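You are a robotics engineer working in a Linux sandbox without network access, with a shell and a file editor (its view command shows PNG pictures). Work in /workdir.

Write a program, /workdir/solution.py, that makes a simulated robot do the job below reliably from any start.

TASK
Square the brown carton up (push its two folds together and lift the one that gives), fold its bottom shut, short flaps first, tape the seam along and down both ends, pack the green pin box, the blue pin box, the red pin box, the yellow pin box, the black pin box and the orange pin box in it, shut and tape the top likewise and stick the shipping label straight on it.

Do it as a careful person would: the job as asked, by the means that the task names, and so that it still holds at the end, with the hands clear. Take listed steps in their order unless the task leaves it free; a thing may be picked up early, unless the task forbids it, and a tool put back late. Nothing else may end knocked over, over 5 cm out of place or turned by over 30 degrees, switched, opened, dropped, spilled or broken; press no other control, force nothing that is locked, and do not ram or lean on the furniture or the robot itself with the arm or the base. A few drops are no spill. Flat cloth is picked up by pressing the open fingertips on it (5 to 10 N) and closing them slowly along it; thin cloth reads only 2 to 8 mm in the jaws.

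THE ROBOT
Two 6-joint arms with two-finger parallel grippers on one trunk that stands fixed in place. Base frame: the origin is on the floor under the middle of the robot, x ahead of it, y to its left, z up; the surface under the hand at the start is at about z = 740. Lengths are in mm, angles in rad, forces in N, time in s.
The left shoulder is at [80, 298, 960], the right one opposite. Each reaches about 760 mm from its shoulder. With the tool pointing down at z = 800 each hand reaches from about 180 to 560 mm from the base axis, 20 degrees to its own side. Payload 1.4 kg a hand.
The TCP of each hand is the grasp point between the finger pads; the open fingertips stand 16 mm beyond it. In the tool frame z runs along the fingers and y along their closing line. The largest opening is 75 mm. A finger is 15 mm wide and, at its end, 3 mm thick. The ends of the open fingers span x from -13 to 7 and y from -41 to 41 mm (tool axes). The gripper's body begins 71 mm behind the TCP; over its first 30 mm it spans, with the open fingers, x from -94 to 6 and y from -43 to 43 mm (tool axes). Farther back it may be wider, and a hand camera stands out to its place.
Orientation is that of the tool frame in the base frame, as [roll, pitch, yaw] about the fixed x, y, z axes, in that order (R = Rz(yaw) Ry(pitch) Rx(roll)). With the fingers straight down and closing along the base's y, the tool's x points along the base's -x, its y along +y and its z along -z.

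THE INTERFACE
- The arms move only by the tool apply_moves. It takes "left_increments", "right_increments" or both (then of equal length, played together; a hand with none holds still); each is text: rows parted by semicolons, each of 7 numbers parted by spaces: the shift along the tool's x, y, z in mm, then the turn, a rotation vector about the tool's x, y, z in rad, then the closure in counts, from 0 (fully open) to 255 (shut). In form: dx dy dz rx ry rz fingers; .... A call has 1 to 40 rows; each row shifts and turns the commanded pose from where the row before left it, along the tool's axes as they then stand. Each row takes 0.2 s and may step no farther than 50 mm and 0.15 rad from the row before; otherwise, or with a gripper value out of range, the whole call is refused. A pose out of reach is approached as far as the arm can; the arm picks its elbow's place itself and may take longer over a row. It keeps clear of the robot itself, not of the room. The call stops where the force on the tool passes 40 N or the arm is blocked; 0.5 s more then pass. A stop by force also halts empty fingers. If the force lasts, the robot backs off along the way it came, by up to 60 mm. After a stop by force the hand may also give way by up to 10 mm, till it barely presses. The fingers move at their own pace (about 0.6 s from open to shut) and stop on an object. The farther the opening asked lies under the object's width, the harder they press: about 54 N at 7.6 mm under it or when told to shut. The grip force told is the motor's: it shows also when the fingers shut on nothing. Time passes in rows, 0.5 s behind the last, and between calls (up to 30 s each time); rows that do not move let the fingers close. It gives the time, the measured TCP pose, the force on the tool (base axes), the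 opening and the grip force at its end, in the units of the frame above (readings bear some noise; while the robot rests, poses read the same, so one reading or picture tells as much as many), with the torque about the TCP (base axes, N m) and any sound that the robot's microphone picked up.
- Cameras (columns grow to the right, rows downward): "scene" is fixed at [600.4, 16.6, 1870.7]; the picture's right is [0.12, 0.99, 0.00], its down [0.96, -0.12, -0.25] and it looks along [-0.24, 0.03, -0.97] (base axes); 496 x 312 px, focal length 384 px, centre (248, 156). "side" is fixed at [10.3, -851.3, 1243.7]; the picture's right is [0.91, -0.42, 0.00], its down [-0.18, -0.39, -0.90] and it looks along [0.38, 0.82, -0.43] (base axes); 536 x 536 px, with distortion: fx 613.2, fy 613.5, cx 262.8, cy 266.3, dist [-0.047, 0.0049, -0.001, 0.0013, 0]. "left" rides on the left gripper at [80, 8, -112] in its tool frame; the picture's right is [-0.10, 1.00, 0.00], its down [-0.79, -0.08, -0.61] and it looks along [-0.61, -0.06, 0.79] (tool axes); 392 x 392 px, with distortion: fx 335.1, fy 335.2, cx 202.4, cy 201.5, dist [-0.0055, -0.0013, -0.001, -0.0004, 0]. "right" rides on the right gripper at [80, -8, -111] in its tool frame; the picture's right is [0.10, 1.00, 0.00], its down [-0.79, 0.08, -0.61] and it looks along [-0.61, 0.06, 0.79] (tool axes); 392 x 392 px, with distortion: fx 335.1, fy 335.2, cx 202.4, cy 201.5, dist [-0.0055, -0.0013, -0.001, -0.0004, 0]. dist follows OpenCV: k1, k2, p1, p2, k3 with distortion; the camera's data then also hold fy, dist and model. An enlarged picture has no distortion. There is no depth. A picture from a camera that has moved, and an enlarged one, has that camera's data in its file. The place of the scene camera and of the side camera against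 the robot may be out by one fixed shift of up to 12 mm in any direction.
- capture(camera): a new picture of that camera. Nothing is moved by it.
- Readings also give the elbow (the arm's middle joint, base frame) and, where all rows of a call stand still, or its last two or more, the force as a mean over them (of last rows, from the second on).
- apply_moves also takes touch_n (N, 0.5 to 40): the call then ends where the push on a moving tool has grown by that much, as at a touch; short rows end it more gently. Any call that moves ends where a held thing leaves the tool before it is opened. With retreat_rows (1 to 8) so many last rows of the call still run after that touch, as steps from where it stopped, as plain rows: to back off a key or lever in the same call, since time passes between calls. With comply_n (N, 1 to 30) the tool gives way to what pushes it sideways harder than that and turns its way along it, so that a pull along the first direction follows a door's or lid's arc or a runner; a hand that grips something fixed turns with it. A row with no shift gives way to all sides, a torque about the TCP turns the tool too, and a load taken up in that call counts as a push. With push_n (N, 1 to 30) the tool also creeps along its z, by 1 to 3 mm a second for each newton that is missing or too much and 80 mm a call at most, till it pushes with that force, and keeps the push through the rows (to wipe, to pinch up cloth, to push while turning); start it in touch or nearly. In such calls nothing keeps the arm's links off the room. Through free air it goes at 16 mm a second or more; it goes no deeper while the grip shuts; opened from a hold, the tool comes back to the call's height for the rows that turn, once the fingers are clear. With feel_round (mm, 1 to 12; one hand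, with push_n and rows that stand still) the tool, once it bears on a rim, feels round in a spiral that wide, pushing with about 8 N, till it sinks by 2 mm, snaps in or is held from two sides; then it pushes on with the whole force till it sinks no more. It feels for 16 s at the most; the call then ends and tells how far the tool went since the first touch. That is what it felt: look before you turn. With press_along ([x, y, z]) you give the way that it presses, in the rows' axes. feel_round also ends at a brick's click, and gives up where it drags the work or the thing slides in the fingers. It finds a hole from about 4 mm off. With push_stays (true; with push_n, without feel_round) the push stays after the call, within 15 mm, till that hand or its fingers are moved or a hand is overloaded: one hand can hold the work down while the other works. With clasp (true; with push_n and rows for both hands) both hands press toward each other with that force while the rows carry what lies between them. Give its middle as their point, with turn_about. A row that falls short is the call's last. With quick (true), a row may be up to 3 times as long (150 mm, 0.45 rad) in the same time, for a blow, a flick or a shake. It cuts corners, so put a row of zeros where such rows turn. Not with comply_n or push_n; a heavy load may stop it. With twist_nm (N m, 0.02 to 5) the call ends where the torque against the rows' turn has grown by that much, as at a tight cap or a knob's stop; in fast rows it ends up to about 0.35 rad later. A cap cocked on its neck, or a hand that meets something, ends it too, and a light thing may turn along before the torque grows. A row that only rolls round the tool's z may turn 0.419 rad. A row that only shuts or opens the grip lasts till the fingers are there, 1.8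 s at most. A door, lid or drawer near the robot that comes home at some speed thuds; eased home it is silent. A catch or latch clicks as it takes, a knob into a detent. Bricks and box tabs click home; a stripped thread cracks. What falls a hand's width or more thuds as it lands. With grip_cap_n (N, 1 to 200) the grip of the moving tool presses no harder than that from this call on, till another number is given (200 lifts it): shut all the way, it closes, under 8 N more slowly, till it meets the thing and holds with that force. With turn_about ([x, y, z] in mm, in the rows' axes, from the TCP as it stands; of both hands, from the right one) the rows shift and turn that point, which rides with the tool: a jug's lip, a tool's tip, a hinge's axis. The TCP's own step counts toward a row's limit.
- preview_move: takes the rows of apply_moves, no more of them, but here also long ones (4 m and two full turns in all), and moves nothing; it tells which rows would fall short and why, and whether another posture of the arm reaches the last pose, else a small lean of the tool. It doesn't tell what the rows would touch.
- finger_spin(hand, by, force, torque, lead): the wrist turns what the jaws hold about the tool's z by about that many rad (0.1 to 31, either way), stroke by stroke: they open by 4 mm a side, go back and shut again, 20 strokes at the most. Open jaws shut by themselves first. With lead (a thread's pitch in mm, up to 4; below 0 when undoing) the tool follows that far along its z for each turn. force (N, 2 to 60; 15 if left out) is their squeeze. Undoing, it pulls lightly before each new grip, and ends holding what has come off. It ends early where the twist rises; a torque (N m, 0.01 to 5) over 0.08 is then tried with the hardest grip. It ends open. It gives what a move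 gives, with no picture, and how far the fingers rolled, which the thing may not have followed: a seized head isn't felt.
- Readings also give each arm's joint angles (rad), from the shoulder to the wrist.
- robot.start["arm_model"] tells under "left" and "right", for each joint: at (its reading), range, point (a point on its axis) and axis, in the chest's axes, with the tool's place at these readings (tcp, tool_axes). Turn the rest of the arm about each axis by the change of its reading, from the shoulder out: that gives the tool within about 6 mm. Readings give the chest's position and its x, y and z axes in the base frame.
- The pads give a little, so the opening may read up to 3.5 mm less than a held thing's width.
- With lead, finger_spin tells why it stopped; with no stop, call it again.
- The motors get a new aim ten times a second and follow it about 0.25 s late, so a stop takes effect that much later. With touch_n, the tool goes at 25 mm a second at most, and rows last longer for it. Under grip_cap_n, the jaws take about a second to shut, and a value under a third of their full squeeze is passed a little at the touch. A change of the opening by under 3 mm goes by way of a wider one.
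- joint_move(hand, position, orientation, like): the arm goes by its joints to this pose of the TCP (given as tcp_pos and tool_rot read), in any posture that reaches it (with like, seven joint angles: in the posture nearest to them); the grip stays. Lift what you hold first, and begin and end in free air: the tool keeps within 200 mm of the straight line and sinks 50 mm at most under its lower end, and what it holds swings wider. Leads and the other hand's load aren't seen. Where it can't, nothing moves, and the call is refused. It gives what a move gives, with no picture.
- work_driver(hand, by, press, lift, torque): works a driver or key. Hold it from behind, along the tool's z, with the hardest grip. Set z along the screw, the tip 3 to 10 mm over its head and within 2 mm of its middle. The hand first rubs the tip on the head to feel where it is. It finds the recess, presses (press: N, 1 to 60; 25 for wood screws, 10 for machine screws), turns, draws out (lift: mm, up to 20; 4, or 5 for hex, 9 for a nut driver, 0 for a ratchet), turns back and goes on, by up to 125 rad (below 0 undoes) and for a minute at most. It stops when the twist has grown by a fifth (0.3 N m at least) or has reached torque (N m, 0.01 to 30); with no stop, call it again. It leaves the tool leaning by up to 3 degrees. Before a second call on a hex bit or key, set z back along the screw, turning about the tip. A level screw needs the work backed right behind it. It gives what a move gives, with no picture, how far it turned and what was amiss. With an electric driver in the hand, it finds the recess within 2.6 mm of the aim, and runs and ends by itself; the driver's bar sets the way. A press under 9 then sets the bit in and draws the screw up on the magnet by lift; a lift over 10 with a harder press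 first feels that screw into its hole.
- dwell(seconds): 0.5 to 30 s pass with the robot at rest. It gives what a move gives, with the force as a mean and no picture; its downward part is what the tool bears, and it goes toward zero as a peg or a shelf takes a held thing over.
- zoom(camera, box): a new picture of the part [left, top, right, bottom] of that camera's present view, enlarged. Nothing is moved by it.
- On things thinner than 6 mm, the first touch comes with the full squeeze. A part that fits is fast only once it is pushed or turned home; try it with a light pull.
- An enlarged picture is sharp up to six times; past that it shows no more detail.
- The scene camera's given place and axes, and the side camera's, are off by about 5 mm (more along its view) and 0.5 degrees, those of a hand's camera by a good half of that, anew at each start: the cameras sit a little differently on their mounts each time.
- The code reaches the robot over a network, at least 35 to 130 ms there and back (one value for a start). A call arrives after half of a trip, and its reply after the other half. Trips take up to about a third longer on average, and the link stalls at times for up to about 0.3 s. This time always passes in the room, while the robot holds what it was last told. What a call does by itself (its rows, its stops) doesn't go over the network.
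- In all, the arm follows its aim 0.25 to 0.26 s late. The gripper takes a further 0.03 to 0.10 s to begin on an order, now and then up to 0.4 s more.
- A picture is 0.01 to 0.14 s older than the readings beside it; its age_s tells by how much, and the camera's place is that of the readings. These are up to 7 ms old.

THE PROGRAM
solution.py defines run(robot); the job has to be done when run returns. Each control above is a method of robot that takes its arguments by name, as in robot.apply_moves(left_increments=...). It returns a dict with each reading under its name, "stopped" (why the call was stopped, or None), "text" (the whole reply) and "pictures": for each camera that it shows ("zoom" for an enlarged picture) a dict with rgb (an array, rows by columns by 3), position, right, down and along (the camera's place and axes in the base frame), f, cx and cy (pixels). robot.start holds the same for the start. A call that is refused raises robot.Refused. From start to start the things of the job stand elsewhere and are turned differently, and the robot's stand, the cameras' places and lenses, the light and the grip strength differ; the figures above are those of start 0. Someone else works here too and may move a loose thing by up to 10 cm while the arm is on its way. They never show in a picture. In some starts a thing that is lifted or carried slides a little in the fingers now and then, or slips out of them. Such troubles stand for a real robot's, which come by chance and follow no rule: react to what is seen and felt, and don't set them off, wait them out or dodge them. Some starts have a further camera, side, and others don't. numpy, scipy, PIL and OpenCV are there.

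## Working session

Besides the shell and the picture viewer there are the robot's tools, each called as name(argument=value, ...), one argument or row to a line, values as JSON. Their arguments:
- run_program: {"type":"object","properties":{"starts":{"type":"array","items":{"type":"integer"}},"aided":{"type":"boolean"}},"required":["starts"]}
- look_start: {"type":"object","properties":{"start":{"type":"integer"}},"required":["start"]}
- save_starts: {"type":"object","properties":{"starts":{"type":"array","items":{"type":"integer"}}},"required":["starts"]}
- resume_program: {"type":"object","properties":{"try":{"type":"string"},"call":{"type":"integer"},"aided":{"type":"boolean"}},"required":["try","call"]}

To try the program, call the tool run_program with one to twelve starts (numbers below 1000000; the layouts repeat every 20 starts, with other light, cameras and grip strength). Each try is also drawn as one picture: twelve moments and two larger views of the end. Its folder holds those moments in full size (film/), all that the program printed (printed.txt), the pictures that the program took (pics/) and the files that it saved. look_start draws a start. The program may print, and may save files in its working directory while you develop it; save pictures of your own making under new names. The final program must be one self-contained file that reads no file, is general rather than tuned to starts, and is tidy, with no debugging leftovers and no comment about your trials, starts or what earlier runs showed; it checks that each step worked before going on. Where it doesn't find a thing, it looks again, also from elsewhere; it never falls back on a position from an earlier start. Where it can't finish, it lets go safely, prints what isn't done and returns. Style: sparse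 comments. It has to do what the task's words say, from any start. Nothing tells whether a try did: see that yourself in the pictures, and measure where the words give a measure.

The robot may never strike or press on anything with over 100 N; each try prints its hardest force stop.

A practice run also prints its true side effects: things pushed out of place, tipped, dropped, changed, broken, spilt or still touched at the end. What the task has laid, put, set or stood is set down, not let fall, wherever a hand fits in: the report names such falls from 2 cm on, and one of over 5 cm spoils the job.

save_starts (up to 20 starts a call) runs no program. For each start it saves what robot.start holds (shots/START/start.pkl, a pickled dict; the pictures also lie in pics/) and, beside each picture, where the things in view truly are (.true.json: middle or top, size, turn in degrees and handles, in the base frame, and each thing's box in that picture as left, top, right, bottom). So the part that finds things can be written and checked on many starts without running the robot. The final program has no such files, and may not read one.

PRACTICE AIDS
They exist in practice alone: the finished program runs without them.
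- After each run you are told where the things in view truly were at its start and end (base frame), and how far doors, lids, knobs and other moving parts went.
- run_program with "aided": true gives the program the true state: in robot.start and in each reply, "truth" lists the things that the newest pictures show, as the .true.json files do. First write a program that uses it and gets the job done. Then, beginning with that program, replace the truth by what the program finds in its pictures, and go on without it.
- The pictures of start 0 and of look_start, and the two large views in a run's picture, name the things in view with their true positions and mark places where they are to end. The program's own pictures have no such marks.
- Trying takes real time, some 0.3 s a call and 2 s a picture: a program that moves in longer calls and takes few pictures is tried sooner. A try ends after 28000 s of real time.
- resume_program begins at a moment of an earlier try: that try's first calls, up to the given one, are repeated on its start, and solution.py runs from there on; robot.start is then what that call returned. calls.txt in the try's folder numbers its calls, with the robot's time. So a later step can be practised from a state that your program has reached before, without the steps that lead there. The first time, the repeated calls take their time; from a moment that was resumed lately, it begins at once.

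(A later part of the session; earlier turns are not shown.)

```bash
cd /workdir && cat src/a_kin.py src/b_motion.py
```

```text
"""Squares a flat carton, closes and tapes it round six pin boxes and labels it."""
import itertools
import math

import cv2
import numpy as np
from scipy.optimize import least_squares
from scipy.spatial.transform import Rotation

TABLE = 740.0
X, Y, Z = np.eye(3)
DOWN = np.diag([-1.0, 1.0, -1.0])
Q_LOW = np.array([-2.583, -1.535, 0.035, -1.535, 0.035, -2.059])
Q_HIGH = np.array([3.019, 2.059, 3.054, 1.535, 3.106, 2.059])
WRIST_TO_TCP = np.array([44.0, 0.0, 166.3])
STIFFNESS = np.array([80.0, 80.0, 80.0, 10.2, 10.2, 10.2]) * 1000
rad, deg = np.radians, np.degrees


def vec(*a):
    return np.array(a, float)


def unit(v):
    return np.asarray(v, float) / np.linalg.norm(v)


def rot(v):
    return cv2.Rodrigues(np.asarray(v, float))[0]


def rotvec(R):
    v = vec(R[2, 1] - R[1, 2], R[0, 2] - R[2, 0], R[1, 0] - R[0, 1]) / 2
    s, c = math.sqrt(v @ v), (R[0, 0] + R[1, 1] + R[2, 2] - 1) / 2
    return v * math.atan2(s, c) / max(s, 1e-12) if c > -0.9 else Rotation.from_matrix(R).as_rotvec()


def rx(a):
    c, s = math.cos(a), math.sin(a)
    return np.array([[1, 0, 0], [0, c, -s], [0, s, c]])


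def ry(a):
    c, s = math.cos(a), math.sin(a)
    return np.array([[c, 0, s], [0, 1, 0], [-s, 0, c]])


def rz(a):
    c, s = math.cos(a), math.sin(a)
    return np.array([[c, -s, 0], [s, c, 0], [0, 0, 1]])


def wrap(a, period=2 * math.pi):
    return (a + period / 2) % period - period / 2


def pose(R=None, p=(0, 0, 0)):
    T = np.eye(4)
    if R is not None:
        T[:3, :3] = R
    T[:3, 3] = p
    return T


def inv(T):
    return pose(T[:3, :3].T, -T[:3, :3].T @ T[:3, 3])


def at(T, points):
    return np.asarray(points, float) @ T[:3, :3].T + T[:3, 3]


def shifted(T, d):
    return pose(T[:3, :3], T[:3, 3] + d)


def blend(A, B, s):
    turn = rotvec(A[:3, :3].T @ B[:3, :3])
    return pose(A[:3, :3] @ rot(turn * s), A[:3, 3] + s * (B[:3, 3] - A[:3, 3]))


def gap_between(A, B):
    return np.linalg.norm(B[:3, 3] - A[:3, 3]), np.linalg.norm(rotvec(A[:3, :3].T @ B[:3, :3]))


def axes(z, x):
    """Rotation with the given z axis and its x axis as near to x as can be."""
    z = unit(z)
    x = unit(np.asarray(x, float) - z * np.dot(x, z))
    return np.array([x, z[[1, 2, 0]] * x[[2, 0, 1]] - z[[2, 0, 1]] * x[[1, 2, 0]], z]).T


def yaw_of(T):
    return math.atan2(T[1, 0], T[0, 0])


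def chain(side, q):
    """Tool pose, and a point on and the direction of each joint axis. side: +1 right, -1 left."""
    base = vec(60, -300 * side, 960)
    A = rz(side * q[0])
    shoulder = base + 20 * A[:, 0]
    elbow = shoulder + A @ ry(q[1]) @ vec(0, 0, 264)
    pitch = elbow + A @ ry(q[1] + q[2] - math.pi / 2) @ vec(245, 0, 60)
    B = A @ ry(q[1] + q[2] + q[3] - math.pi)
    wrist = pitch - 74 * B[:, 2]
    R = B @ rx(-side * (q[4] - math.pi / 2)) @ rz(-side * q[5]) @ DOWN
    points = np.array([base, shoulder, elbow, pitch, wrist, wrist])
    ways = np.array([side * Z, A[:, 1], A[:, 1], A[:, 1], -side * B[:, 0], side * R[:, 2]])
    return pose(R, wrist + R @ WRIST_TO_TCP), points, ways


def fk(side, q):
    return chain(side, q)[0]


def ik(side, T):
    """Joint angles (elbow up) and their least margin to a limit in rad; below 0 out of reach."""
    R = T[:3, :3]
    w = T[:3, 3] - R @ WRIST_TO_TCP - vec(60, -300 * side, 960)
    az = math.atan2(w[1], w[0])
    M = rz(-az) @ R @ DOWN
    phi = math.atan2(M[0, 2], M[2, 2])
    lean = -math.asin(max(-1.0, min(1.0, M[1, 2])))
    roll = math.atan2(M[1, 0], M[1, 1])
    r = math.hypot(w[0], w[1]) - 20 + 74 * math.sin(phi)
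    h = w[2] + 74 * math.cos(phi)
    upper, fore = 264.0, math.hypot(245, 60)
    c = (r * r + h * h - upper ** 2 - fore ** 2) / (2 * upper * fore)
    bend = math.acos(max(-1.0, min(1.0, c)))
    q2 = math.atan2(r, h) - math.atan2(fore * math.sin(bend), upper + fore * math.cos(bend))
    q3 = bend + math.atan2(60, 245)
    q = vec(side * az, q2, q3, wrap(phi + math.pi - q2 - q3), math.pi / 2 - side * lean, -side * roll)
    margin = min((q - Q_LOW).min(), (Q_HIGH - q).min(), bend - 0.25 if c < 1 else -0.25 - (c - 1))
    return q, margin


def tip(point, z, x, back=16.0):
    """Tool pose with the fingertips at a point."""
    R = axes(z, x)
    return pose(R, np.asarray(point, float) - back * R[:, 2])


HAND = np.array([[-68, 0, -90, 44], [-20, 0, -90, 44], [-44, 0, -135, 40], [-32, 0, -52, 26], [-12, 0, -20, 14],
                 [40, 0, -110, 10], [87, 0, -120, 20]], float)
# The hand as the robot itself keeps it clear of its body.
HULL = np.array([[-52, 0, -72, 43], [-25, 0, -84, 40], [-43, 0, -139, 31], [-89, 0, -113, 11], [81, 0, -121, 19]]
                + [[x, s * y, z, r] for s in (-1, 1)
                   for x, y, z, r in ((-1, 35, 9, 10), (-18, 26, -32, 32), (-80, 47, -62, 19), (-8, 43, -56, 23))], float)
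LINKS = np.vstack([np.linspace(*np.eye(6)[[a, a + 1]], n) for a, n in ((0, 7), (2, 5))] + [[0, 0, 0, 0.4, 0.6, 0], np.eye(6)[4:]])


def body(side, q, opening=0.0, load=None):
    """The arm as balls (x, y, z, radius), the hand and its load last."""
    T, points, ways = chain(side, q)
    knee = points[2] + rz(side * q[0]) @ ry(q[1] + q[2] - math.pi / 2) @ vec(60, 0, 60)
    motor = points[4] - 58 * side * ways[4]
    links = LINKS @ np.c_[[points[1], points[2], knee, points[3], points[4], motor], [40, 40, 36, 38, 40, 34]]
    fingers = [[x, s * (opening / 2 + y), z, r] for s in (-1, 1)
               for x, y, z, r in ((-2, 2, 10, 6), (-10, 4, -25, 12), (-80, 10, -62, 19))]
    hand = np.vstack([HAND, fingers] + ([] if load is None else [load]))
    return np.vstack([links, placed(T, hand)])


def between(balls, others):
    return (np.linalg.norm(balls[:, None, :3] - others[:, :3], axis=2) - balls[:, 3:] - others[:, 3]).min()


def outside(balls, blocks):
    """Least distance of the balls from any of the blocks, each a pose and half sizes."""
    poses, halves = map(np.array, zip(*blocks))
    d = abs((balls[:, :3] - poses[:, None, :3, 3]) @ poses[:, :3, :3]) - halves[:, None]
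    return (np.sqrt((np.maximum(d, 0) ** 2).sum(2)) + np.minimum(d.max(2), 0) - balls[:, 3]).min()


def block(frame, x0, x1, y0, y1, z0, z1):
    return frame @ pose(None, vec(x0 + x1, y0 + y1, z0 + z1) / 2), vec(x1 - x0, y1 - y0, z1 - z0) / 2


def placed(T, balls):
    return np.c_[at(T, balls[:, :3]), balls[:, 3]]


def level(x, y, z, yaw=0.0):
    return pose(rz(yaw), [x, y, z])


PLAY = rad([0.17, 0.06, 0.03, 0.03, 0.06, 0.08])
FLEX = vec(0.04, 0.04, 0.05, 0.055, 0.055, 0.03)
PLATFORM = (pose(None, [0, 0, 825]), vec(161, 428, 31))
MAST = (pose(None, [-22, 0, 1200]), vec(32, 32, 330))
TIP = vec(0, 0, 16)
PARK = vec(-0.9, -0.45, 1.85, 1.1, 1.57, 0)


class Failed(Exception):
    pass


def need(condition, trouble):
    if not condition:
        raise Failed(trouble)


def succeeds(step, *arguments):
    try:
        step(*arguments)
        return True
    except Failed:
        return False


class Arm:
    """One arm. Poses handed in and out are true ones; the motors' frame differs by the joint offsets."""

    def __init__(self, name, start):
        self.name, self.side = name, 1 if name == "right" else -1
        self.offset, self.bias, self.way = np.zeros((3, 6))
        self.shift = np.zeros(3)
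        self.fingers, self.loads, self.held = 0, {}, None
        self.q = None
        self.take(start)
        self.cmd, self.last, self.lost, self.home = self.read.copy(), None, True, self.q
        self.nominal_mount = self.mount = inv(self.read) @ camera_pose(start["pictures"][name])

    def take(self, reply):
        n = self.name
        self.read = pose(Rotation.from_euler("xyz", reply[n + "_tool_rot"]).as_matrix(), reply[n + "_tcp_pos"])
        q = np.array(reply[n + "_joint angles"])[[0, 1, 3, 4, 5, 6]]
        if self.q is not None:
            self.way = np.clip(self.way + (q - self.q) / 0.003, -1, 1)
        self.q = q
        self.force = np.array(reply.get(n + "_mean force", reply[n + "_force"]), float)
        self.gap, self.squeeze = reply[n + "_finger_gap"], reply[n + "_gripper_force"]

    def fk(self, q):
        return shifted(fk(self.side, q), self.shift)

    def ik(self, T):
        return ik(self.side, shifted(T, -self.shift))[0]

    @property
    def strain(self):
        return ik(self.side, self.cmd)[0] - self.q

    @property
    def links(self):
        """Joint angles beyond the gears' play and give, without the offsets."""
        return self.q - PLAY * self.way - FLEX * self.strain

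    @property
    def now(self):
        return self.fk(self.links + self.offset)

    @property
    def aim(self):
        return self.last if self.last is not None else self.now

    def give(self, q):
        """How far the joints yield to the loads: each a force that the hand exerts, and its point in the tool."""
        if not self.loads:
            return np.zeros(6)
        T, points, ways = chain(self.side, q)
        torque = sum((np.cross(at(T, p) - points, f) * ways).sum(1) for f, p in self.loads.values())
        return torque / STIFFNESS * (1 + FLEX)

    def motor(self, T):
        q = self.ik(T)
        q = q - self.offset + self.bias + self.give(q)
        return fk(self.side, np.clip(q, Q_LOW + 0.004, Q_HIGH - 0.004))

    def margin(self, T):
        q, m = ik(self.side, shifted(T, -self.shift))
        q = q - self.offset
        return min(m + 0.03, (q - Q_LOW).min(), (Q_HIGH - q).min())

    def push(self, force=None, point=TIP):
        """Sets the force that the next moves are to exert."""
        self.loads.pop("push", None)
        if force is not None:
            self.loads["push"] = np.asarray(force, float), point

    def where(self, frame, point=TIP):
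        return at(inv(frame) @ self.now, point)

    def balls(self, q=None):
        q = self.q + self.offset if q is None else q
        return body(self.side, q, 75 * (1 - self.fingers / 255), self.held) + np.r_[self.shift, 0]

    def own_room(self, q):
        """How far the arm is, at these motor angles, from where the robot refuses to go nearer to itself."""
        links, hull = body(self.side, q)[:15], placed(fk(self.side, q), HULL)
        return min(outside(np.vstack([links[4:], hull]), [PLATFORM]), between(hull, links[:5]) - 6)


def camera_pose(picture):
    R = np.array([picture["right"], picture["down"], picture["along"]], float).T
    return pose(Rotation.from_matrix(R).as_matrix(), picture["position"])


def counts(opening):
    return int(round(min(255, max(0, 255 * (1 - opening / 75)))))


class Motion:
    def __init__(self, robot):
        self.robot = robot
        self.L, self.R = Arm("left", robot.start), Arm("right", robot.start)
        self.reply, self.heard = robot.start, ""
        self.blocks = {"table": [block(pose(), 0, 1000, -1000, 1000, TABLE - 100, TABLE)],
                       "leaflet": [block(pose(ry(0.42), [560, 0, 850]), -25, 25, -330, 330, -200, 200)]}

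    def took(self, reply):
        self.reply = reply
        self.L.take(reply)
        self.R.take(reply)
        self.heard += "".join(line for line in reply["text"].splitlines() if line.startswith("heard"))

    def other(self, arm):
        return self.L if arm is self.R else self.R

    def play(self, plans, **options):
        """Sends motor poses, a row each. Returns why it stopped, or None."""
        total = len(next(iter(plans.values())))
        for first in range(0, total, 40):
            text = {}
            for arm, poses in plans.items():
                rows, last = [], arm.cmd
                for T in poses[first:first + 40]:
                    D = inv(last) @ T
                    rows.append(" ".join(f"{v:.5f}" for v in [*D[:3, 3], *rotvec(D[:3, :3])]) + f" {arm.fingers}")
                    last = T
                text[arm.name + "_increments"] = ";".join(rows)
            self.took(self.robot.apply_moves(**text, **options))
            stopped = self.reply["stopped"]
            for arm in (self.L, self.R):
                part = plans[arm][first:first + 40] if arm in plans else [arm.cmd]
                if stopped:
                    arm.cmd = arm.read if "measured one" in stopped else nearest_on([arm.cmd] + part, arm.read)
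                    arm.last = arm.last if arm not in plans and not arm.loads else None
                else:
                    arm.cmd = part[-1]
                arm.lost |= bool(stopped) or arm.name + " hand out of reach" in self.reply["text"]
            if stopped:
                return stopped
        return None

    def move(self, paths, step=30.0, turn=0.1, rest=0, **options):
        """Straight lines through true poses; the arms pass their waypoints together."""
        paths = {arm: [p] if isinstance(p, np.ndarray) else list(p) for arm, p in paths.items()}
        count = max(len(p) for p in paths.values())
        paths = {arm: [arm.aim] + p + p[-1:] * (count - len(p)) for arm, p in paths.items()}
        plans = {arm: [] for arm in paths}
        for k in range(count):
            gaps = np.array([gap_between(p[k], p[k + 1]) for p in paths.values()])
            n = max(1, math.ceil(max(gaps[:, 0].max() / step, gaps[:, 1].max() / turn) - 1e-6))
            for arm, p in paths.items():
                plans[arm] += [arm.motor(blend(p[k], p[k + 1], (i + 1) / n)) for i in range(n)]
        for arm, p in paths.items():
            plans[arm] = eased(arm, arm.motor(p[0]), plans[arm])
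        stopped = self.play(refined({arm: p + p[-1:] * rest for arm, p in plans.items()}), **options)
        for arm, p in paths.items():
            arm.last = None if stopped else p[-1]
        need(not stopped or "touch_n" in options, stopped)
        return stopped

    def hold(self, *arms, rows=2, **options):
        return self.play({arm: [arm.cmd] * rows for arm in arms}, **options)

    def grip(self, arms, opening, **options):
        arms = [arms] if isinstance(arms, Arm) else arms
        for arm in arms:
            arm.fingers = counts(opening)
        return self.hold(*arms, rows=1, **options)

    def settle(self, *arms, tolerance=1.8, tries=3):
        """Trims the joint commands until the readings match the aims; for free air."""
        for _ in range(tries):
            off = {arm: arm.aim for arm in arms
                   if max(np.divide(gap_between(arm.now, arm.aim), (1, 0.01))) > tolerance}
            if not off:
                return
            for arm, T in off.items():
                arm.bias = np.clip(arm.bias + 0.9 * (arm.ik(T) - arm.links - arm.offset), -0.2, 0.2)
            self.move(off)

    def room(self, arm, q, ignore=(), other=None):
        """Least distance of the arm, at these joint angles, from all that it could meet."""
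        balls = arm.balls(q)
        gaps = [outside(balls[4:], self.things(ignore) + [MAST]), arm.own_room(q - arm.offset) - 5]
        if arm.held is not None:
            load = balls[-len(arm.held):]
            gaps += [outside(load, [PLATFORM]) + 10, between(load, np.vstack([balls[:5], [60, -300 * arm.side, 900, 50]]))]
        if "arm" not in ignore:
            gaps.append(between(balls, self.other(arm).balls() if other is None else other) - 30)
        return min(gaps)

    def things(self, ignore=()):
        return [b for name, parts in self.blocks.items() if name not in ignore for b in parts]

    def ease(self, arm, poses, ignore=("arm",), floor=-math.inf):
        """1 where all poses are well within reach and clear, below 0 where one isn't; gives up under floor."""
        ease = min(1.0, min(arm.margin(T) for T in poses) / 0.3)
        for T in poses:
            if ease <= floor:
                break
            ease = min(ease, self.room(arm, arm.ik(T), ignore) / 20)
        return ease

    def route(self, arm, goal, ignore=()):
        """Joint waypoints to the goal that keep clear of everything."""
        first = arm.ik(arm.aim)
        ends = [min(18, self.room(arm, q, ignore) - 3) for q in (first, goal)]

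        def shortfall(qs):
            worst = 0
            for a, b in zip(qs, qs[1:]):
                for q in np.linspace(a, b, 2 + int(abs(b - a).max() / 0.09))[1:]:
                    wanted = min(18, *(e + 40 * abs(q - end).max() for e, end in zip(ends, (first, goal))))
                    worst = max(worst, wanted - self.room(arm, q, ignore))
                    if worst > least:
                        return worst
            return worst

        def raised(q, by):
            return np.clip(q + by * vec(0, -0.9, 0.25, 0.4, 0, 0), Q_LOW + 0.05, Q_HIGH - 0.05)

        rng = np.random.default_rng(0)
        middle = (first + goal) / 2
        options = [[], [raised(middle, 0.3)], [raised(first, 0.3), raised(goal, 0.3)], [raised(middle, 0.6)],
                   [raised(first, 0.6), raised(goal, 0.6)], [raised(first, 0.3), PARK, raised(goal, 0.3)]]
        options += [[np.clip(raised(middle, 0.4) + rng.normal(0, 0.2 + k / 150, 6), Q_LOW + 0.1, Q_HIGH - 0.1)]
                    for k in range(60)]
        best, least = None, math.inf
        for via in options:
            if all(abs(ik(arm.side, fk(arm.side, q))[0] - q).max() < 1e-3 for q in via):
                lack = shortfall([first] + via + [goal])
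                if lack < least:
                    best, least = via, lack
                if lack <= 0:
                    break
        return [first] + best + [goal]

    def travel(self, goals, rate=0.12, ignore=()):
        """Goes by the joints, through free air, to poses or joint angles."""
        goals = {arm: T if T.ndim == 2 else arm.fk(T) for arm, T in goals.items()}
        plans = {}
        for arm, T in goals.items():
            self.resume(arm)
            qs = self.route(arm, arm.ik(T), ignore + (("arm",) if len(goals) > 1 else ()))
            path = [q for a, b in zip(qs, qs[1:]) for q in np.linspace(a, b, 2 + int(abs(b - a).max() / rate))[1:]]
            if arm.held is None:
                arm.bias = np.zeros(6)
            plans[arm] = eased(arm, arm.motor(arm.aim), [arm.motor(arm.fk(q)) for q in path])
        count = max(len(p) for p in plans.values())
        stopped = self.play(refined({arm: p + p[-1:] * (count - len(p)) for arm, p in plans.items()}))
        for arm, T in goals.items():
            arm.last = None if stopped else T
        need(not stopped, stopped)

    def resume(self, arm):
        """After a stop the commanded pose is known only roughly; this sets it anew."""
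        if arm.lost:
            T = arm.motor(arm.now)
            try:
                self.took(self.robot.joint_move(hand=arm.name, position=list(T[:3, 3]),
                                                orientation=list(Rotation.from_matrix(T[:3, :3]).as_euler("xyz"))))
                arm.cmd, arm.last, arm.lost = T, None, False
            except self.robot.Refused:
                pass

    def park(self, *arms):
        away = {arm: PARK for arm in arms if arm.last is None or abs(arm.ik(arm.last) - PARK).max() > 0.01}
        if away:
            self.travel(away)

    def rise(self, arm, height):
        """Straight up, or as nearly so as the arm reaches."""
        arm.last, now = None, arm.now
        inward = unit((vec(60, -300 * arm.side, 0) - now[:3, 3]) * [1, 1, 0])
        for share, back in itertools.product((1, 0.5), (0, 0.25, 0.5)):
            T = shifted(now, share * height * (Z + back * inward))
            if arm.margin(T) > min(0.12, arm.margin(now)):
                succeeds(self.move, {arm: T}) or succeeds(self.move, {arm: T})
                return

    def withdraw(self, *arms):
        """After a mishap: eases off, opens any grip, rises and parks."""
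        for arm in arms:
            arm.loads, arm.held, arm.bias, arm.last = {}, None, np.zeros(6), None
            if arm.squeeze > 5 and arm.fingers > 225:
                self.grip(arm, min(75, arm.gap + 14))
        for arm in arms:
            if abs(arm.q + arm.offset - PARK).max() > 0.3:
                self.rise(arm, np.clip(TABLE + 215 - arm.now[2, 3], 50, 150))
            succeeds(self.park, arm) or succeeds(self.park, arm)

    def persist(self, step, tries=3):
        """Tries a step anew, from a fresh look, where it fails."""
        for attempt in range(tries):
            try:
                return step(attempt)
            except Failed as trouble:
                self.note("failed", str(trouble)[:90])
                if attempt == tries - 1:
                    raise
                self.withdraw(self.R, self.L)

    def note(self, *a):
        pass

    def holds(self, arm, width, tolerance=4.0):
        return abs(arm.gap - width) < tolerance


def best_of(options, worth):
    """The best option and its worth; worth gets the best so far, to give up early."""
    best, most = None, -math.inf
    for option in options:
        value = worth(option, most)
        if value > most:
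            best, most = option, value
    return best, most


def eased(arm, first, poses, rows=5):
    """Spreads a change of trim or load over the first rows."""
    jump = ik(arm.side, arm.cmd)[0] - ik(arm.side, first)[0]
    rows = min(rows, len(poses))
    return [fk(arm.side, ik(arm.side, T)[0] + jump * (1 - (i + 1) / rows)) if i + 1 < rows else T
            for i, T in enumerate(poses)]


def refined(plans):
    """Splits rows that are too long for the robot."""
    out = {arm: [] for arm in plans}
    last = {arm: arm.cmd for arm in plans}
    for k in range(len(next(iter(plans.values())))):
        gaps = np.array([gap_between(last[arm], p[k]) for arm, p in plans.items()])
        n = max(1, math.ceil(max(gaps[:, 0].max() / 48, gaps[:, 1].max() / 0.145)))
        for arm, p in plans.items():
            out[arm] += [blend(last[arm], p[k], (i + 1) / n) for i in range(n)]
            last[arm] = p[k]
    return out


def nearest_on(poses, T):
    """The pose on a polyline of poses that is nearest to T."""
    best, least = poses[0], math.inf
    for A, B in zip(poses, poses[1:]):
        d = np.r_[B[:3, 3] - A[:3, 3], 100 * rotvec(B[:3, :3] @ A[:3, :3].T)]
        e = np.r_[T[:3, 3] - A[:3, 3], 100 * rotvec(T[:3, :3] @ A[:3, :3].T)]
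        s = min(1.0, max(0.0, d @ e / (d @ d + 1e-9)))
        miss = np.linalg.norm(e - s * d)
        if miss < least:
            best, least = blend(A, B, s), miss
    return best
```

```bash
cd /workdir && cat src/c_vision.py src/d_find.py src/e_sight.py
```

```text
TOUR = {"left": [[-0.46, 0.59, 1.19, 1.4, 0.49, 0.05], [-0.37, 0.18, 2.52, 0.48, 0.41, 0.6],
                 [0.75, -0.79, 2.22, 0.61, 1.66, 0.89], [1.2, -0.42, 2.06, 1.15, 2.12, 1.67],
                 [0.25, 0.63, 1.06, 1.31, 1.27, 0.38], [0.67, 0.41, 1.62, 1.4, 2.29, -0.65],
                 [1.19, -0.04, 2.48, 0.11, 2.64, -1.78], [0.53, 0.11, 2.42, -0.48, 2.16, -0.69]],
        "right": [[0.95, -0.19, 1.44, 1.2, 2.13, -1.61], [0.16, 0.14, 2.35, -0.5, 0.94, 0.25],
                  [0.38, 0.36, 0.99, 1.37, 1.44, 0.37], [-0.22, 0.65, 1.25, 1.33, 0.84, -0.18],
                  [0.74, -0.1, 2.52, -0.11, 1.69, 0.72], [1.1, -0.35, 2.2, 1.07, 2.2, 1.79],
                  [0.01, -0.42, 2.37, 0.17, 0.85, 1.86], [-0.03, 0.55, 1.32, 1.25, 0.51, 1.41]]}


class View:
    """A picture without distortion and the place of its camera."""

    def __init__(self, picture, T, arm=None):
        self.rgb, self.T = np.ascontiguousarray(picture["rgb"]), T
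        self.f, self.centre = picture["f"], vec(picture["cx"], picture["cy"]) - 0.5
        self.side, self.links = (arm.side, arm.links) if arm else (0, None)
        self.free, self.blurred = np.ones(self.rgb.shape[:2], np.uint8), {}

    def pixels(self, points):
        c = at(inv(self.T), points)
        return self.f * c[..., :2] / np.maximum(c[..., 2:], 1) + self.centre

    def rays(self, pixels):
        d = (np.asarray(pixels, float) - self.centre) / self.f
        return np.concatenate([d, np.ones_like(d[..., :1])], -1) @ self.T[:3, :3].T

    def on_level(self, pixels, z):
        d = self.rays(pixels)
        return self.T[:3, 3] + d * (z - self.T[2, 3]) / np.minimum(d[..., 2:], -1e-3)

    def plan(self, frame, half, step=1.0):
        """The picture laid on a frame's x-y plane (rows run along x), and where it shows anything."""
        n = np.round(np.divide(half, step)).astype(int)
        B = (inv(self.T) @ frame)[:3]
        B = np.column_stack([B[:, 1] * step, B[:, 0] * step, B[:, 3] - step * (B[:, :2] @ n)])
        H = np.array([[self.f, 0, self.centre[0]], [0, self.f, self.centre[1]], [0, 0, 1]]) @ B
        size, flags = (2 * int(n[1]) + 1, 2 * int(n[0]) + 1), cv2.WARP_INVERSE_MAP
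        coarser = min(8, round(step * self.f / max(50, (inv(self.T) @ frame)[2, 3])))
        if coarser not in self.blurred:
            self.blurred[coarser] = cv2.GaussianBlur(self.rgb.astype(np.float32), (0, 0), 0.3 * coarser + 0.1)
        rgb = self.blurred[coarser]
        ahead = B[2, 0] * np.arange(size[0]) + B[2, 1] * np.arange(size[1])[:, None] + B[2, 2] > 30
        return (cv2.warpPerspective(rgb, H, size, flags=flags | cv2.INTER_LINEAR, borderMode=cv2.BORDER_REPLICATE),
                cv2.warpPerspective(self.free, H, size, flags=flags | cv2.INTER_NEAREST) * ahead)

    def hide(self, balls):
        for c, r in zip(at(inv(self.T), balls[:, :3]), balls[:, 3]):
            if c[2] > r + 10:
                u = np.clip(self.f * c[:2] / c[2] + self.centre, -1e4, 1e4)
                cv2.circle(self.free, (int(u[0]), int(u[1])), int(1.15 * self.f * r / c[2]) + 2, 0, -1)


def features(view):
    sift = cv2.SIFT_create(700, contrastThreshold=0.02, enable_precise_upscale=True)
    keys, marks = sift.detectAndCompute(cv2.cvtColor(view.rgb, cv2.COLOR_RGB2GRAY), view.free)
    if len(keys) < 2:
        return np.zeros((0, 2)), np.zeros((0, 128))
    return (np.array([k.pt for k in keys]) - view.centre) / view.f, np.sqrt(marks / marks.sum(1, keepdims=True))


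def crossing(origins, rays, index):
    """For each index, the point nearest to its rays."""
    rays = rays / np.linalg.norm(rays, axis=1, keepdims=True)
    across = np.eye(3) - rays[:, :, None] * rays[:, None, :]
    A, b = summed(index, across), summed(index, across @ origins[..., None])
    return np.linalg.solve(A + 1e-7 * np.eye(3), b)[..., 0]


def summed(index, values):
    return np.add.reduceat(values, np.flatnonzero(np.r_[1, np.diff(index)]))


def matches(views, marks):
    """Pairs of (view, feature) that look alike."""
    pairs = []
    for i, k in itertools.combinations(range(len(views)), 2):
        if (views[i].side or views[k].side) and len(marks[i]) and len(marks[k]):
            far = 2 - 2 * marks[i] @ marks[k].T
            best, two = far.argmin(1), np.partition(far, 1, axis=1)[:, :2]
            good = np.flatnonzero((two[:, 0] < 0.55 * two[:, 1]) & (far.argmin(0)[best] == np.arange(len(best))))
            pairs += [((i, a), (k, best[a])) for a in good]
    return pairs


def joined(pairs):
    parent, tracks = {}, {}

    def root(a):
        while parent.setdefault(a, a) != a:
            a = parent[a]
        return a

    for a, b in pairs:
        parent[root(a)] = root(b)
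    for a in parent:
        tracks.setdefault(root(a), []).append(a)
    return [t for t in tracks.values() if len({i for i, _ in t}) == len(t)]


class Bundle:
    """Fits each arm's joint offsets, camera mount and base shift, and the scene camera's place, to the views."""
    SPREAD = np.r_[np.tile(np.repeat([0.01, 0.05, 0.004, 2, 4], 3), 2), [0.01] * 3, [8] * 3]

    def __init__(self, views, arms):
        self.views, self.arms = views, {arm.side: arm for arm in arms}
        self.spots, marks = zip(*map(features, views))
        self.x = np.zeros(36)
        pairs = matches(views, marks)
        pairs = [p for p, ok in zip(pairs, self.adjust(pairs, [40])[1] < 45) if ok]
        self.adjust(pairs[::1 + len(pairs) // 2500], [25, 25, 12, 12, 6, 6, 3, 3, 1.5, 1.5], True)
        tracks = joined([p for p, ok in zip(pairs, self.adjust(pairs, [1])[1] < 2.0) if ok])
        points, miss = self.adjust(tracks, [1.5, 1, 0.7, 0.5, 0.5, 0.5], True, 0.001)
        self.points = points[(miss < 1) & (np.array([len(t) for t in tracks]) > 2)]
        self.ties = sum(m < 1 and any(not views[i].side for i, _ in t) for t, m in zip(tracks, miss))

    def shift(self, side):
        """The readings are nearly true at the pose in which the arm started."""
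        x, home = self.x[15 * (side > 0):], self.arms[side].home
        T, points, ways = chain(side, home + x[:6])
        return x[12:15] + fk(side, home)[:3, 3] - T[:3, 3], -np.cross(ways, T[:3, 3] - points)

    def camera(self, view, slack=0.0):
        """Its pose, and the twist of that pose for each unknown."""
        x, twists = self.x, np.zeros((36, 6))
        if view.side:
            first = 15 * (view.side > 0)
            T, points, ways = chain(view.side, view.links + x[first:first + 6] + slack)
            shift, change = self.shift(view.side)
            twists[first:first + 6] = np.c_[ways, np.cross(points + shift, ways) + change]
            twists[first + 12:first + 15, 3:] = np.eye(3)
            own = np.c_[ways, np.cross(points + shift, ways)]
            T, first = shifted(T, shift) @ self.arms[view.side].nominal_mount, first + 6
        else:
            T, first, own = view.T, 30, np.zeros((6, 6))
        T = T @ pose(rot(x[first:first + 3]), x[first + 3:first + 6])
        ways = T[:3, :3].T
        twists[first:first + 6] = np.block([[ways, np.cross(T[:3, 3], ways)], [0 * ways, ways]])
        return T, twists, own

    def adjust(self, tracks, scales, fit=False, slack=0.0):
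        """Robust Gauss-Newton steps; slack lets each view's joints stray a little."""
        seen = np.array([i for t in tracks for i, _ in t])
        index = np.array([k for k, t in enumerate(tracks) for _ in t])
        spots = np.array([self.spots[i][a] for t in tracks for i, a in t])
        focal = np.array([v.f for v in self.views])[seen, None]
        stray = np.zeros((len(self.views), 6))
        points = None
        for scale in scales:
            poses, twists, joints = map(np.array, zip(*[self.camera(v, s * slack) for v, s in zip(self.views, stray)]))
            moves = twists * self.SPREAD[:, None]
            if slack:
                own = np.eye(len(stray))[:, :, None, None] * joints * slack
                moves = np.concatenate([moves, own.reshape(len(stray), -1, 6)], 1)
            R, origins = poses[seen, :3, :3], poses[seen, :3, 3]
            if points is None or not slack:
                points = crossing(origins, (R @ np.c_[spots, np.ones(len(spots))][..., None])[..., 0], index)
            c = ((points[index] - origins)[:, None] @ R)[:, 0]
            depth = np.maximum(c[:, 2:], 1)
            r = (c[:, :2] / depth - spots) * focal
            inside = (abs(points - [450, 0, 880]) < [420, 900, 230]).all(1)[index] & (c[:, 2] > 80)
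            miss = np.where(inside, np.linalg.norm(r, axis=1), 1e3)
            if not fit:
                break
            w = (inside / np.sqrt(scale ** 2 + miss ** 2))[:, None]
            Jp = np.concatenate([np.broadcast_to(np.eye(2), (len(c), 2, 2)), -(c[:, :2] / depth)[..., None]], 2)
            Jp = (w * focal / depth)[..., None] * Jp @ R.transpose(0, 2, 1)
            J = -np.concatenate([np.cross(points[index][:, None], Jp), Jp], 2) @ moves.transpose(0, 2, 1)[seen]
            r = (w * r)[..., None]
            Hp = np.linalg.inv(summed(index, Jp.transpose(0, 2, 1) @ Jp) + 1e-6 * np.eye(3))
            gp, W = summed(index, Jp.transpose(0, 2, 1) @ r), summed(index, J.transpose(0, 2, 1) @ Jp)
            J, WH = J.reshape(-1, J.shape[2]), W @ Hp
            prior = np.r_[self.x / self.SPREAD, stray.ravel()][:J.shape[1]]
            H = J.T @ J + np.eye(len(prior)) - np.tensordot(WH, W, ([0, 2], [0, 2]))
            step = -np.linalg.solve(H, J.T @ r.ravel() + prior - (WH @ gp).sum(0)[:, 0])
            points = points - (Hp @ (gp + (step @ W)[..., None]))[..., 0]
            self.x += step[:36] * self.SPREAD
            if slack:
                stray += step[36:].reshape(-1, 6)
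        return points, np.maximum.reduceat(miss, np.flatnonzero(np.r_[1, np.diff(index)]))


def oblong(x0, x1, y0, y1, z=0.0):
    return [(x0, x1, y0, y0, z), (x0, x1, y1, y1, z), (x0, x0, y0, y1, z), (x1, x1, y0, y1, z)]


def ring(x, y, r, z):
    h = 0.25 * r
    return [e for s in (-r, r) for e in ((x - h, x + h, y + s, y + s, z), (x + s, x + s, y - h, y + h, z))]


WOOD = vec(0.64, 0.53, 0.40)
COLOURS = {"green": (0.33, 0.52, 0.36), "blue": (0.28, 0.42, 0.65), "red": (0.68, 0.32, 0.3),
           "yellow": (0.84, 0.68, 0.26), "black": (0.25, 0.24, 0.25), "orange": (0.84, 0.46, 0.27)}
# Patterns: (x0, x1, y0, y1, brightness), or a disc where y1 is None. Edges: (x0, x1, y0, y1, z), along x or y.
BOX_PATTERN = [(-39, 39, -18, 18, 0.0), (-33, 33, -12.5, 12.5, 1.0)]
BOX_EDGES = oblong(-33, 33, -12.7, 12.7)
LABEL_PATTERN = [(-56, 56, -25, 79, 0.0), (-38, 38, -57, 57, 1.0), (-26, 26, -44, -24, 0.6)]
LABEL_EDGES = oblong(-38, 38, -57, 57)
GUN_PATTERN = [(-315, -45, 0, 115, 0.0), (-295, -165, 22, 45, 1.0), (-106.5, 58.5, 54, None, 0.3),
               (-106.5, 58.5, 37, None, 1.0)]
GUN_EDGES = [(-290, -170, b, b, 11) for b in (22.8, 43.8)] + ring(-106.5, 58.5, 37, 25) * 3 + ring(0, 0, 12, 25) * 3
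FLAT_EDGES = ([(u, u, -270, -52, 12) for u in (-128, -48, 48, 128)] + [(u, u, -48, 110, 10) for u in (-124, -44, 44, 124)]
              + [(-48, 48, 111, 111, 8), (-48, 48, -272, -272, 10)]
              + [(a, b, v, v, z) for a, b in ((-124, -50), (50, 124))
                 for v, z in ((-51, 12), (-49, 12), (-51, 12), (-49, 12), (108, 8), (-269, 10))])
LEAFLET_LEAN = rad(19)


def white_of(view):
    """The colour of white in a picture, from the wood of the table."""
    rgb, seen = view.plan(level(400, 0, TABLE), (200, 650), 8)
    pixels = rgb[seen > 0]
    warmth = np.log((pixels[:, 0] + 5) / (pixels[:, 2] + 5))
    return np.median(pixels[abs(warmth - np.percentile(warmth, 70)) < 0.1], 0) / WOOD.astype(np.float32)


def paleness(rgb):
    return rgb.min(2)


def redness(rgb):
    return np.clip((rgb[..., 0] - rgb[..., 1]) / (rgb[..., 0] + rgb[..., 1] + 0.2), 0.08, 0.4) * 2


def search(view, frame, half, feature, pattern, turns, step=2.0, count=1):
    """Places in a frame's plane where the picture is most like a pattern: (likeness, pose), best first."""
    rgb, seen = view.plan(frame, half, step)
    if seen.mean() < 0.05:
        return []
    picture = feature(rgb / white_of(view))
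    picture[seen == 0] = np.median(picture[seen > 0])
    x0, x1, y0, y1, _ = pattern[0]
    middle = vec(x0 + x1, y0 + y1, 0) / 2
    n = int(math.hypot(x1 - x0, y1 - y0) / 2 / step) + 1
    grid = np.mgrid[-n:n + 0.6:0.5, -n:n + 0.6:0.5].transpose(1, 2, 0) * step - step / 4
    best, way = np.zeros((2, *picture.shape), np.float32)
    for turn in turns:
        x, y = np.moveaxis(grid @ rz(turn)[:2, :2] + middle[:2], 2, 0)
        drawn = np.zeros((*x.shape, 2), np.float32)
        for a, b, c, d, value in pattern:
            drawn[np.hypot(x - a, y - b) < c if d is None else (x > a) & (x < b) & (y > c) & (y < d)] = value, 1
        shape, mask = cv2.split(cv2.resize(drawn, (2 * n + 1,) * 2, interpolation=cv2.INTER_AREA))
        shape, mask = shape - mask * shape.sum() / mask.sum(), mask / mask.sum()
        shape /= np.sqrt((shape ** 2).sum() * (mask > 0).sum())
        spread = cv2.filter2D(picture ** 2, -1, mask) - cv2.filter2D(picture, -1, mask) ** 2
        likeness = cv2.filter2D(picture, -1, shape) / np.sqrt(np.maximum(spread, 0) + 0.003)
        way[likeness > best] = turn
        best = np.maximum(best, likeness)
    found = []
    for _ in range(count):
        i, k = np.unravel_index(best.argmax(), best.shape)
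        place = (vec(i, k) - np.array(best.shape) // 2) * step
        found.append((float(best[i, k]), frame @ level(*place, 0, float(way[i, k])) @ pose(None, -middle)))
        cv2.circle(best, (int(k), int(i)), int(36 / step), 0, -1)
    return found


def edge_sums(view, frame, half, step):
    """Running sums of edge strength along x and along y."""
    rgb, seen = view.plan(frame, half, step)
    rgb = np.log(np.maximum(rgb, 0) + 15)
    seen = cv2.erode(seen, np.ones((5, 5), np.uint8))
    sums = []
    for axis in (0, 1):
        smooth = cv2.blur(rgb, (1, 9) if axis == 0 else (9, 1))
        slope = cv2.Sobel(smooth, -1, 1 - axis, axis, scale=0.125)
        strength = np.sqrt(cv2.transform(slope * slope, np.ones((1, 3)) / 3))
        sums.append(np.cumsum(np.where(seen > 0, strength / (strength + 0.04) - 0.2, 0), axis, np.float32))
    return sums


def skewed(angle):
    """Leans the x axis toward -y."""
    return pose(np.column_stack([rz(-angle)[:, 0], Y, Z]))


def fit_edges(views, edges, frame, reach, turns, step, skew=0.0):
    """Shifts and turns a frame in its plane until the edges lie on those in the pictures: (score, pose).

    Of edges that carry the same name, the best one counts."""
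    names, edges = [e[5] if len(e) > 5 else k for k, e in enumerate(edges)], np.array([e[:5] for e in edges], float)
    r = int(reach / step)
    middle = vec(edges[:, :2].min() + edges[:, :2].max(), edges[:, 2:4].min() + edges[:, 2:4].max(), 0) / 2
    cells = np.round((edges[:, :4] - middle[[0, 0, 1, 1]]) / step).astype(int)
    n = np.array([abs(cells[:, :2]).max(), abs(cells[:, 2:]).max()]) + r + 1
    cells += np.repeat(n - r, 2)
    scores = np.zeros((len(turns), 2 * r + 1, 2 * r + 1))
    for (score, turn), view in itertools.product(zip(scores, turns), views):
        sums = {z: edge_sums(view, frame @ level(*middle[:2], z, turn) @ skewed(skew), n * step, step)
                for z in set(edges[:, 4])}
        best = {}
        for name, z, (i0, i1, k0, k1) in zip(names, edges[:, 4], cells):
            total = sums[z][int(i0 == i1)]
            along = total[i1:, k1:][:2 * r + 1, :2 * r + 1] - total[i0:, k0:][:2 * r + 1, :2 * r + 1]
            best[name] = np.maximum(best.get(name, along), along)
        score += sum(best.values())
    scores /= len(views) * sum(dict(zip(names, cells @ [-1, 1, -1, 1])).values())
    peak = np.array(np.unravel_index(scores.argmax(), scores.shape))
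    place = peak.astype(float)
    for axis, e in enumerate(np.eye(3, dtype=int)):
        if 0 < peak[axis] < scores.shape[axis] - 1:
            a, b, c = (scores[peak[0] + s].max() if axis == 0 else scores[tuple(peak + s * e)] for s in (-1, 0, 1))
            place[axis] += (a - c) / (2 * (a - 2 * b + c) - 1e-9)
    turn = np.interp(place[0], range(len(turns)), turns)
    shift = at(skewed(skew), np.r_[(place[1:] - r) * step, 0])
    return scores.max(), frame @ level(*middle[:2], 0, turn) @ pose(None, shift - middle)


def fit_carton(view, edges, guess, reach, turn, skews=(0.0,)):
    """First roughly, then finely: (score, pose, skew)."""
    def best(frame, reach, turns, step, skews):
        return max(((*fit_edges([view], edges, frame, reach, turns, step, s), s) for s in skews), key=lambda fit: fit[0])

    _, frame, skew = best(guess, reach, spread_of(turn, 1.5), 2 + reach / 120, skews)
    return best(frame, 5, spread_of(1.5, 0.5), 1.0, skew + spread_of(2, 1) if len(skews) > 1 else skews)


def spread_of(limit, step):
    return rad(np.arange(-limit, limit + step / 2, step))


def colour_of(view, box):
    """How far the band on a pin box's lid is from the likeliest colour, and that colour's name."""
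    rgb, seen = view.plan(box, (36, 21), 1.0)
    white = np.percentile(rgb[6:-6, 4:25], 85, axis=(0, 1))
    band, ends = rgb[:, 30:].reshape(-1, 3) / white, rgb[[0, 1, -2, -1], 5:25].reshape(-1, 3) / white
    colour, rim = (np.log(np.median(a[a.min(1) <= np.percentile(a.min(1), 60)], 0) + 0.1) for a in (band, ends))
    far = {name: np.linalg.norm((colour - np.log(np.add(c, 0.1))) @ (np.eye(3) - 0.25)) for name, c in COLOURS.items()}
    name = min(far, key=far.get)
    lettering = np.diff(paleness(rgb[8:-8, 32:38] / white), axis=0).std()
    return far[name] + 0.5 * np.linalg.norm((colour - rim) @ (np.eye(3) - 0.25)) + 1 - seen.mean() - min(0.3, 4 * lettering), name


def find_boxes(view, middle, half):
    """Pin boxes in a picture, by colour: (doubt, pose of the lid's middle)."""
    found = {}
    for likeness, label in search(view, level(*middle[:2], TABLE + 30), half, paleness, BOX_PATTERN,
                                  rad(np.arange(0, 180, 10)), step=2.5, count=9):
        if likeness > 0.5:
            score, label = fit_edges([view], BOX_EDGES, label, 3, spread_of(6, 2), 0.8)
            ways = [label @ level(0, 6.5, 0), label @ level(0, -6.5, 0, math.pi)]
            (doubt, name), box = min(((colour_of(view, box), box) for box in ways), key=lambda a: a[0][0])
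            if score > 0.4 and doubt < min(0.25, found.get(name, [1])[0]):
                found[name] = doubt, box
    return found


def find_gun(view, middle, half):
    for likeness, gun in search(view, level(*middle[:2], TABLE + 50), half, redness, GUN_PATTERN,
                                spread_of(178, 4), step=4):
        if likeness > 0.73:
            return fit_edges([view], GUN_EDGES, shifted(gun, -21 * Z), 10, spread_of(4, 1), 1.0)[1]
    return None


def gun_stays(view, gun):
    """False if the red that shows round the gun's place lies elsewhere than on its handle and core."""
    rgb, seen = view.plan(gun @ pose(None, [-180, 45, 20]), (190, 130), 2.0)
    a, b = np.mgrid[-370:11:2, -85:176:2]
    red = (redness(rgb / white_of(view)) > 0.53) & (seen > 0)
    own = (np.hypot(a + 106.5, b - 58.5) < 43) | (abs(b - 33) < 20) & (abs(a + 225) < 80)
    return (red & own).sum() > max(150, 0.85 * red.sum())


def find_label(view, middle, half):
    for likeness, label in search(view, level(*middle[:2], TABLE + 75), half, paleness, LABEL_PATTERN,
                                  rad(np.arange(-150, -30, 5)), step=3, count=2):
        score, label = fit_edges([view], LABEL_EDGES, label, 6, spread_of(5, 1), 0.7)
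        if likeness > 0.7 and score > 0.4:
            return label
    return None


def find_flat(views, guess, reach):
    """The flat carton: the frame lies under the middle of the long wall that rests on the table."""
    edges = [(*e[:4], 11) for e in FLAT_EDGES]
    flat = fit_edges(views, edges, guess, reach, spread_of(18, 1.2), 2.5)[1]
    return fit_edges(views, FLAT_EDGES, flat, 7, spread_of(1.5, 0.5), 1.0)


def find_leaflet(points, views):
    """The middle of the leaflet's foot; x points away from the robot."""
    points = points[(points[:, 2] > TABLE + 45) & (points[:, 0] > 420) & (abs(points[:, 1]) < 350)]
    foot = points[:, 0] - (points[:, 2] - TABLE) * math.tan(LEAFLET_LEAN)
    points, foot = (a[abs(foot - np.median(foot)) < 18] for a in (points, foot))
    middle = (points[:, 1].min() + points[:, 1].max()) / 2
    slope, x = np.polyfit(points[:, 1] - middle, foot, 1)
    frame = level(x, middle, TABLE, -math.atan(slope))
    face = frame @ pose(ry(LEAFLET_LEAN - math.pi / 2))
    face = fit_edges(views, [(20, 290, y, y, 0) for y in (-210, 210)], face, 90, [0.0], 3.0)[1]
    return frame @ pose(None, (inv(frame) @ face)[1, 3] * Y)


GUN_BALLS = np.array([[-285, 33, 0, 18], [-255, 33, 0, 18], [-225, 33, 0, 18], [-195, 33, 0, 18], [-106, 58, 0, 56],
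                      [-60, 20, 0, 30], [-150, 45, 0, 30], [-25, 10, 0, 26], [0, 0, 0, 22]], float)


GUN_PLAN = np.array([[a, 33, -5, 12] for a in range(-285, -150, 20)] + [[-106, 58, -15, 55], [-150, 45, -15, 15], [-60, 15, -15, 20],
                     [-25, 15, -15, 20], [0, 0, -15, 13]], float)


def gun_blocks(gun):
    return [block(gun, -297, -160, 21, 45, -29, 16), block(gun, -165, -50, 4, 114, -29, 29),
            block(gun, -60, 13, -13, 40, -29, 29)]


def flat_blocks(flat):
    return [block(flat, -128, 128, -272, 112, 0, 12)]


class Sight(Motion):
    def __init__(self, robot):
        super().__init__(robot)
        picture = robot.start["pictures"]["scene"]
        self.scene = View(picture, camera_pose(picture))
        self.leaflet = self.gun = self.gun_home = self.label = self.carton = self.carried = None
        self.boxes, self.packed = {}, []

    def hand_view(self, arm, box=(0, 0, 392, 392)):
        picture = self.robot.zoom(camera=arm.name, box=[int(v) for v in box])["pictures"]["zoom"]
        view = View(picture, arm.now @ arm.mount, arm)
        half = arm.gap / 2
        for s in (-1, 1):
            finger = [[9, s * (half - 1), 19], [9, s * (half + 5), 19], [9, s * (half + 14), -20],
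                      [9, s * (half + 50), -75], [9, s * (half - 2), -75], [-16, s * (half - 2), 19],
                      [-55, s * (half - 2), -55], [-16, s * (half + 5), 19]]
            outline = cv2.convexHull(view.pixels(at(arm.now, finger)).astype(np.int32))
            cv2.fillConvexPoly(view.free, outline, 0)
        view.free[max(0, int(view.centre[1] + 0.42 * view.f)):] = 0
        view.hide(self.other(arm).balls()[4:])
        return view

    def scene_view(self, middle, reach):
        """Enlarges the scene camera's picture round a point."""
        corners = self.scene.pixels([middle + reach * rz(a)[:, 0] for a in rad(np.arange(0, 360, 45))])
        size = self.scene.rgb.shape[1::-1]
        low, high = np.clip(corners.min(0), 0, np.subtract(size, 40)), np.clip(corners.max(0) + 1, 40, size)
        picture = self.robot.zoom(camera="scene", box=[int(v) for v in (*low, *high)])["pictures"]["zoom"]
        view = View(picture, self.scene.T)
        for arm in (self.L, self.R):
            view.hide(arm.balls())
        return view

    def view_from(self, arm, target, distance, near=None):
        """Takes a picture of a place from as steeply above it as the arm can, without straying far from near."""
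        near = arm.ik(arm.aim if near is None else near)
        bearing = math.atan2(target[1] + 300 * arm.side, target[0] - 60)

        def posed(option):
            tilt, swing, roll = rad(option)
            frame = pose(rz(bearing + swing) @ ry(-tilt) @ rz(roll) @ axes(-Z, Y), target)
            return frame @ pose(None, -distance * Z) @ pose(rx(-0.22)) @ inv(arm.mount)

        def worth(option, floor):
            T = posed(option)
            cost = option[0] / 60 + 0.15 * abs(arm.ik(T) - near).max()
            return min(0.7, self.ease(arm, [T], (), (floor + cost) / 3)) * 3 - cost

        option, _ = best_of(itertools.product((10, 25, 40, 55), (0, -35, 35), (0, -45, 45, -90, 90)), worth)
        arm.fingers = 0
        self.travel({arm: posed(option)})
        return self.hand_view(arm)

    def calibrate(self):
        """Looks over the table with all three cameras, and fits the robot's model to the pictures."""
        L, R = self.L, self.R
        self.park(L, R)
        views = [self.scene_view(vec(*middle), reach) for middle, reach in
                 (((430, 310, 760), 290), ((590, 0, 860), 270), ((370, -60, 750), 300), ((400, -430, 780), 270))]
        for left, right in zip(TOUR["left"], TOUR["right"]):
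            self.travel({L: np.array(left), R: np.array(right)})
            views += [self.hand_view(L), self.hand_view(R)]
            if right[0] > 1:
                views.insert(4, self.scene_view(vec(400, -480, 780), 300))
        bundle = Bundle(views, (L, R))
        if len(bundle.points) < 30:
            raise Failed("the cameras' pictures could not be matched")
        for arm, x in ((L, bundle.x), (R, bundle.x[15:])):
            arm.offset, arm.shift, arm.last = x[:6], bundle.shift(arm.side)[0], None
            arm.mount = arm.nominal_mount @ pose(rot(x[6:9]), x[9:12])
        for view in views + [self.scene]:
            view.T = bundle.camera(view)[0]
        self.survey(views, bundle.points)

    def survey(self, views, points):
        left = [view for view in views if view.side < 0]
        self.leaflet = find_leaflet(points, views[1:2])
        self.blocks["leaflet"] = [block(self.leaflet @ pose(ry(LEAFLET_LEAN)), -2, 70, -214, 214, 0, 310),
                                  block(self.leaflet, 0, 136, -214, 214, 0, 60)]
        self.blocks["wall"] = [block(self.leaflet, 130, 300, -1000, 1000, -100, 1000)]
        for view in views[:1] + left:
            if len(self.boxes) < len(COLOURS):
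                for name, (_, box) in find_boxes(view, self.on_table(-130, 350), (260, 260)).items():
                    self.set_box(name, self.boxes.get(name, box))
        self.set_gun(self.seek("tape gun", find_gun, self.on_table(-130, -350), (230, 200), views[4:2:-1]))
        self.set_label(self.seek("label", find_label, self.on_table(-150, -520), (230, 180), views[4:2:-1]))
        self.carton = find_flat(views[2:3], level(*self.on_table(-190, 40), TABLE), 130)[1]
        self.blocks["carton"] = flat_blocks(self.carton)

    def seek(self, name, find, middle, half, views):
        """Looks for a thing on the right in these views, then with the right hand from above."""
        places = ([*(middle[:2] + shift), TABLE + 50] for shift in ((0, 0), (-90, -50), (90, -50), (0, 90)))
        for view in itertools.chain(views, (self.view_from(self.R, vec(*place), 340) for place in places)):
            found = find(view, middle, half)
            if found is not None:
                return found
        raise Failed(f"the {name} was not found")

    def on_table(self, x, y):
        """A place on the table, from the foot of the leaflet."""
        return at(self.leaflet, [x, y, 0])[:2]

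    def set_box(self, name, box):
        self.boxes[name], self.blocks[name] = box, [block(box, -37.5, 37.5, -22, 22, -30, 0)]

    def set_gun(self, gun):
        self.gun, self.blocks["gun"] = gun, gun_blocks(gun)

    def set_label(self, label):
        self.label = label
        self.blocks["feeder"] = [block(label, -60, 60, -34, 86, -75, 0)]
        self.blocks["label"] = [block(label, -38, 38, -57, 57, -75, 1)]
```

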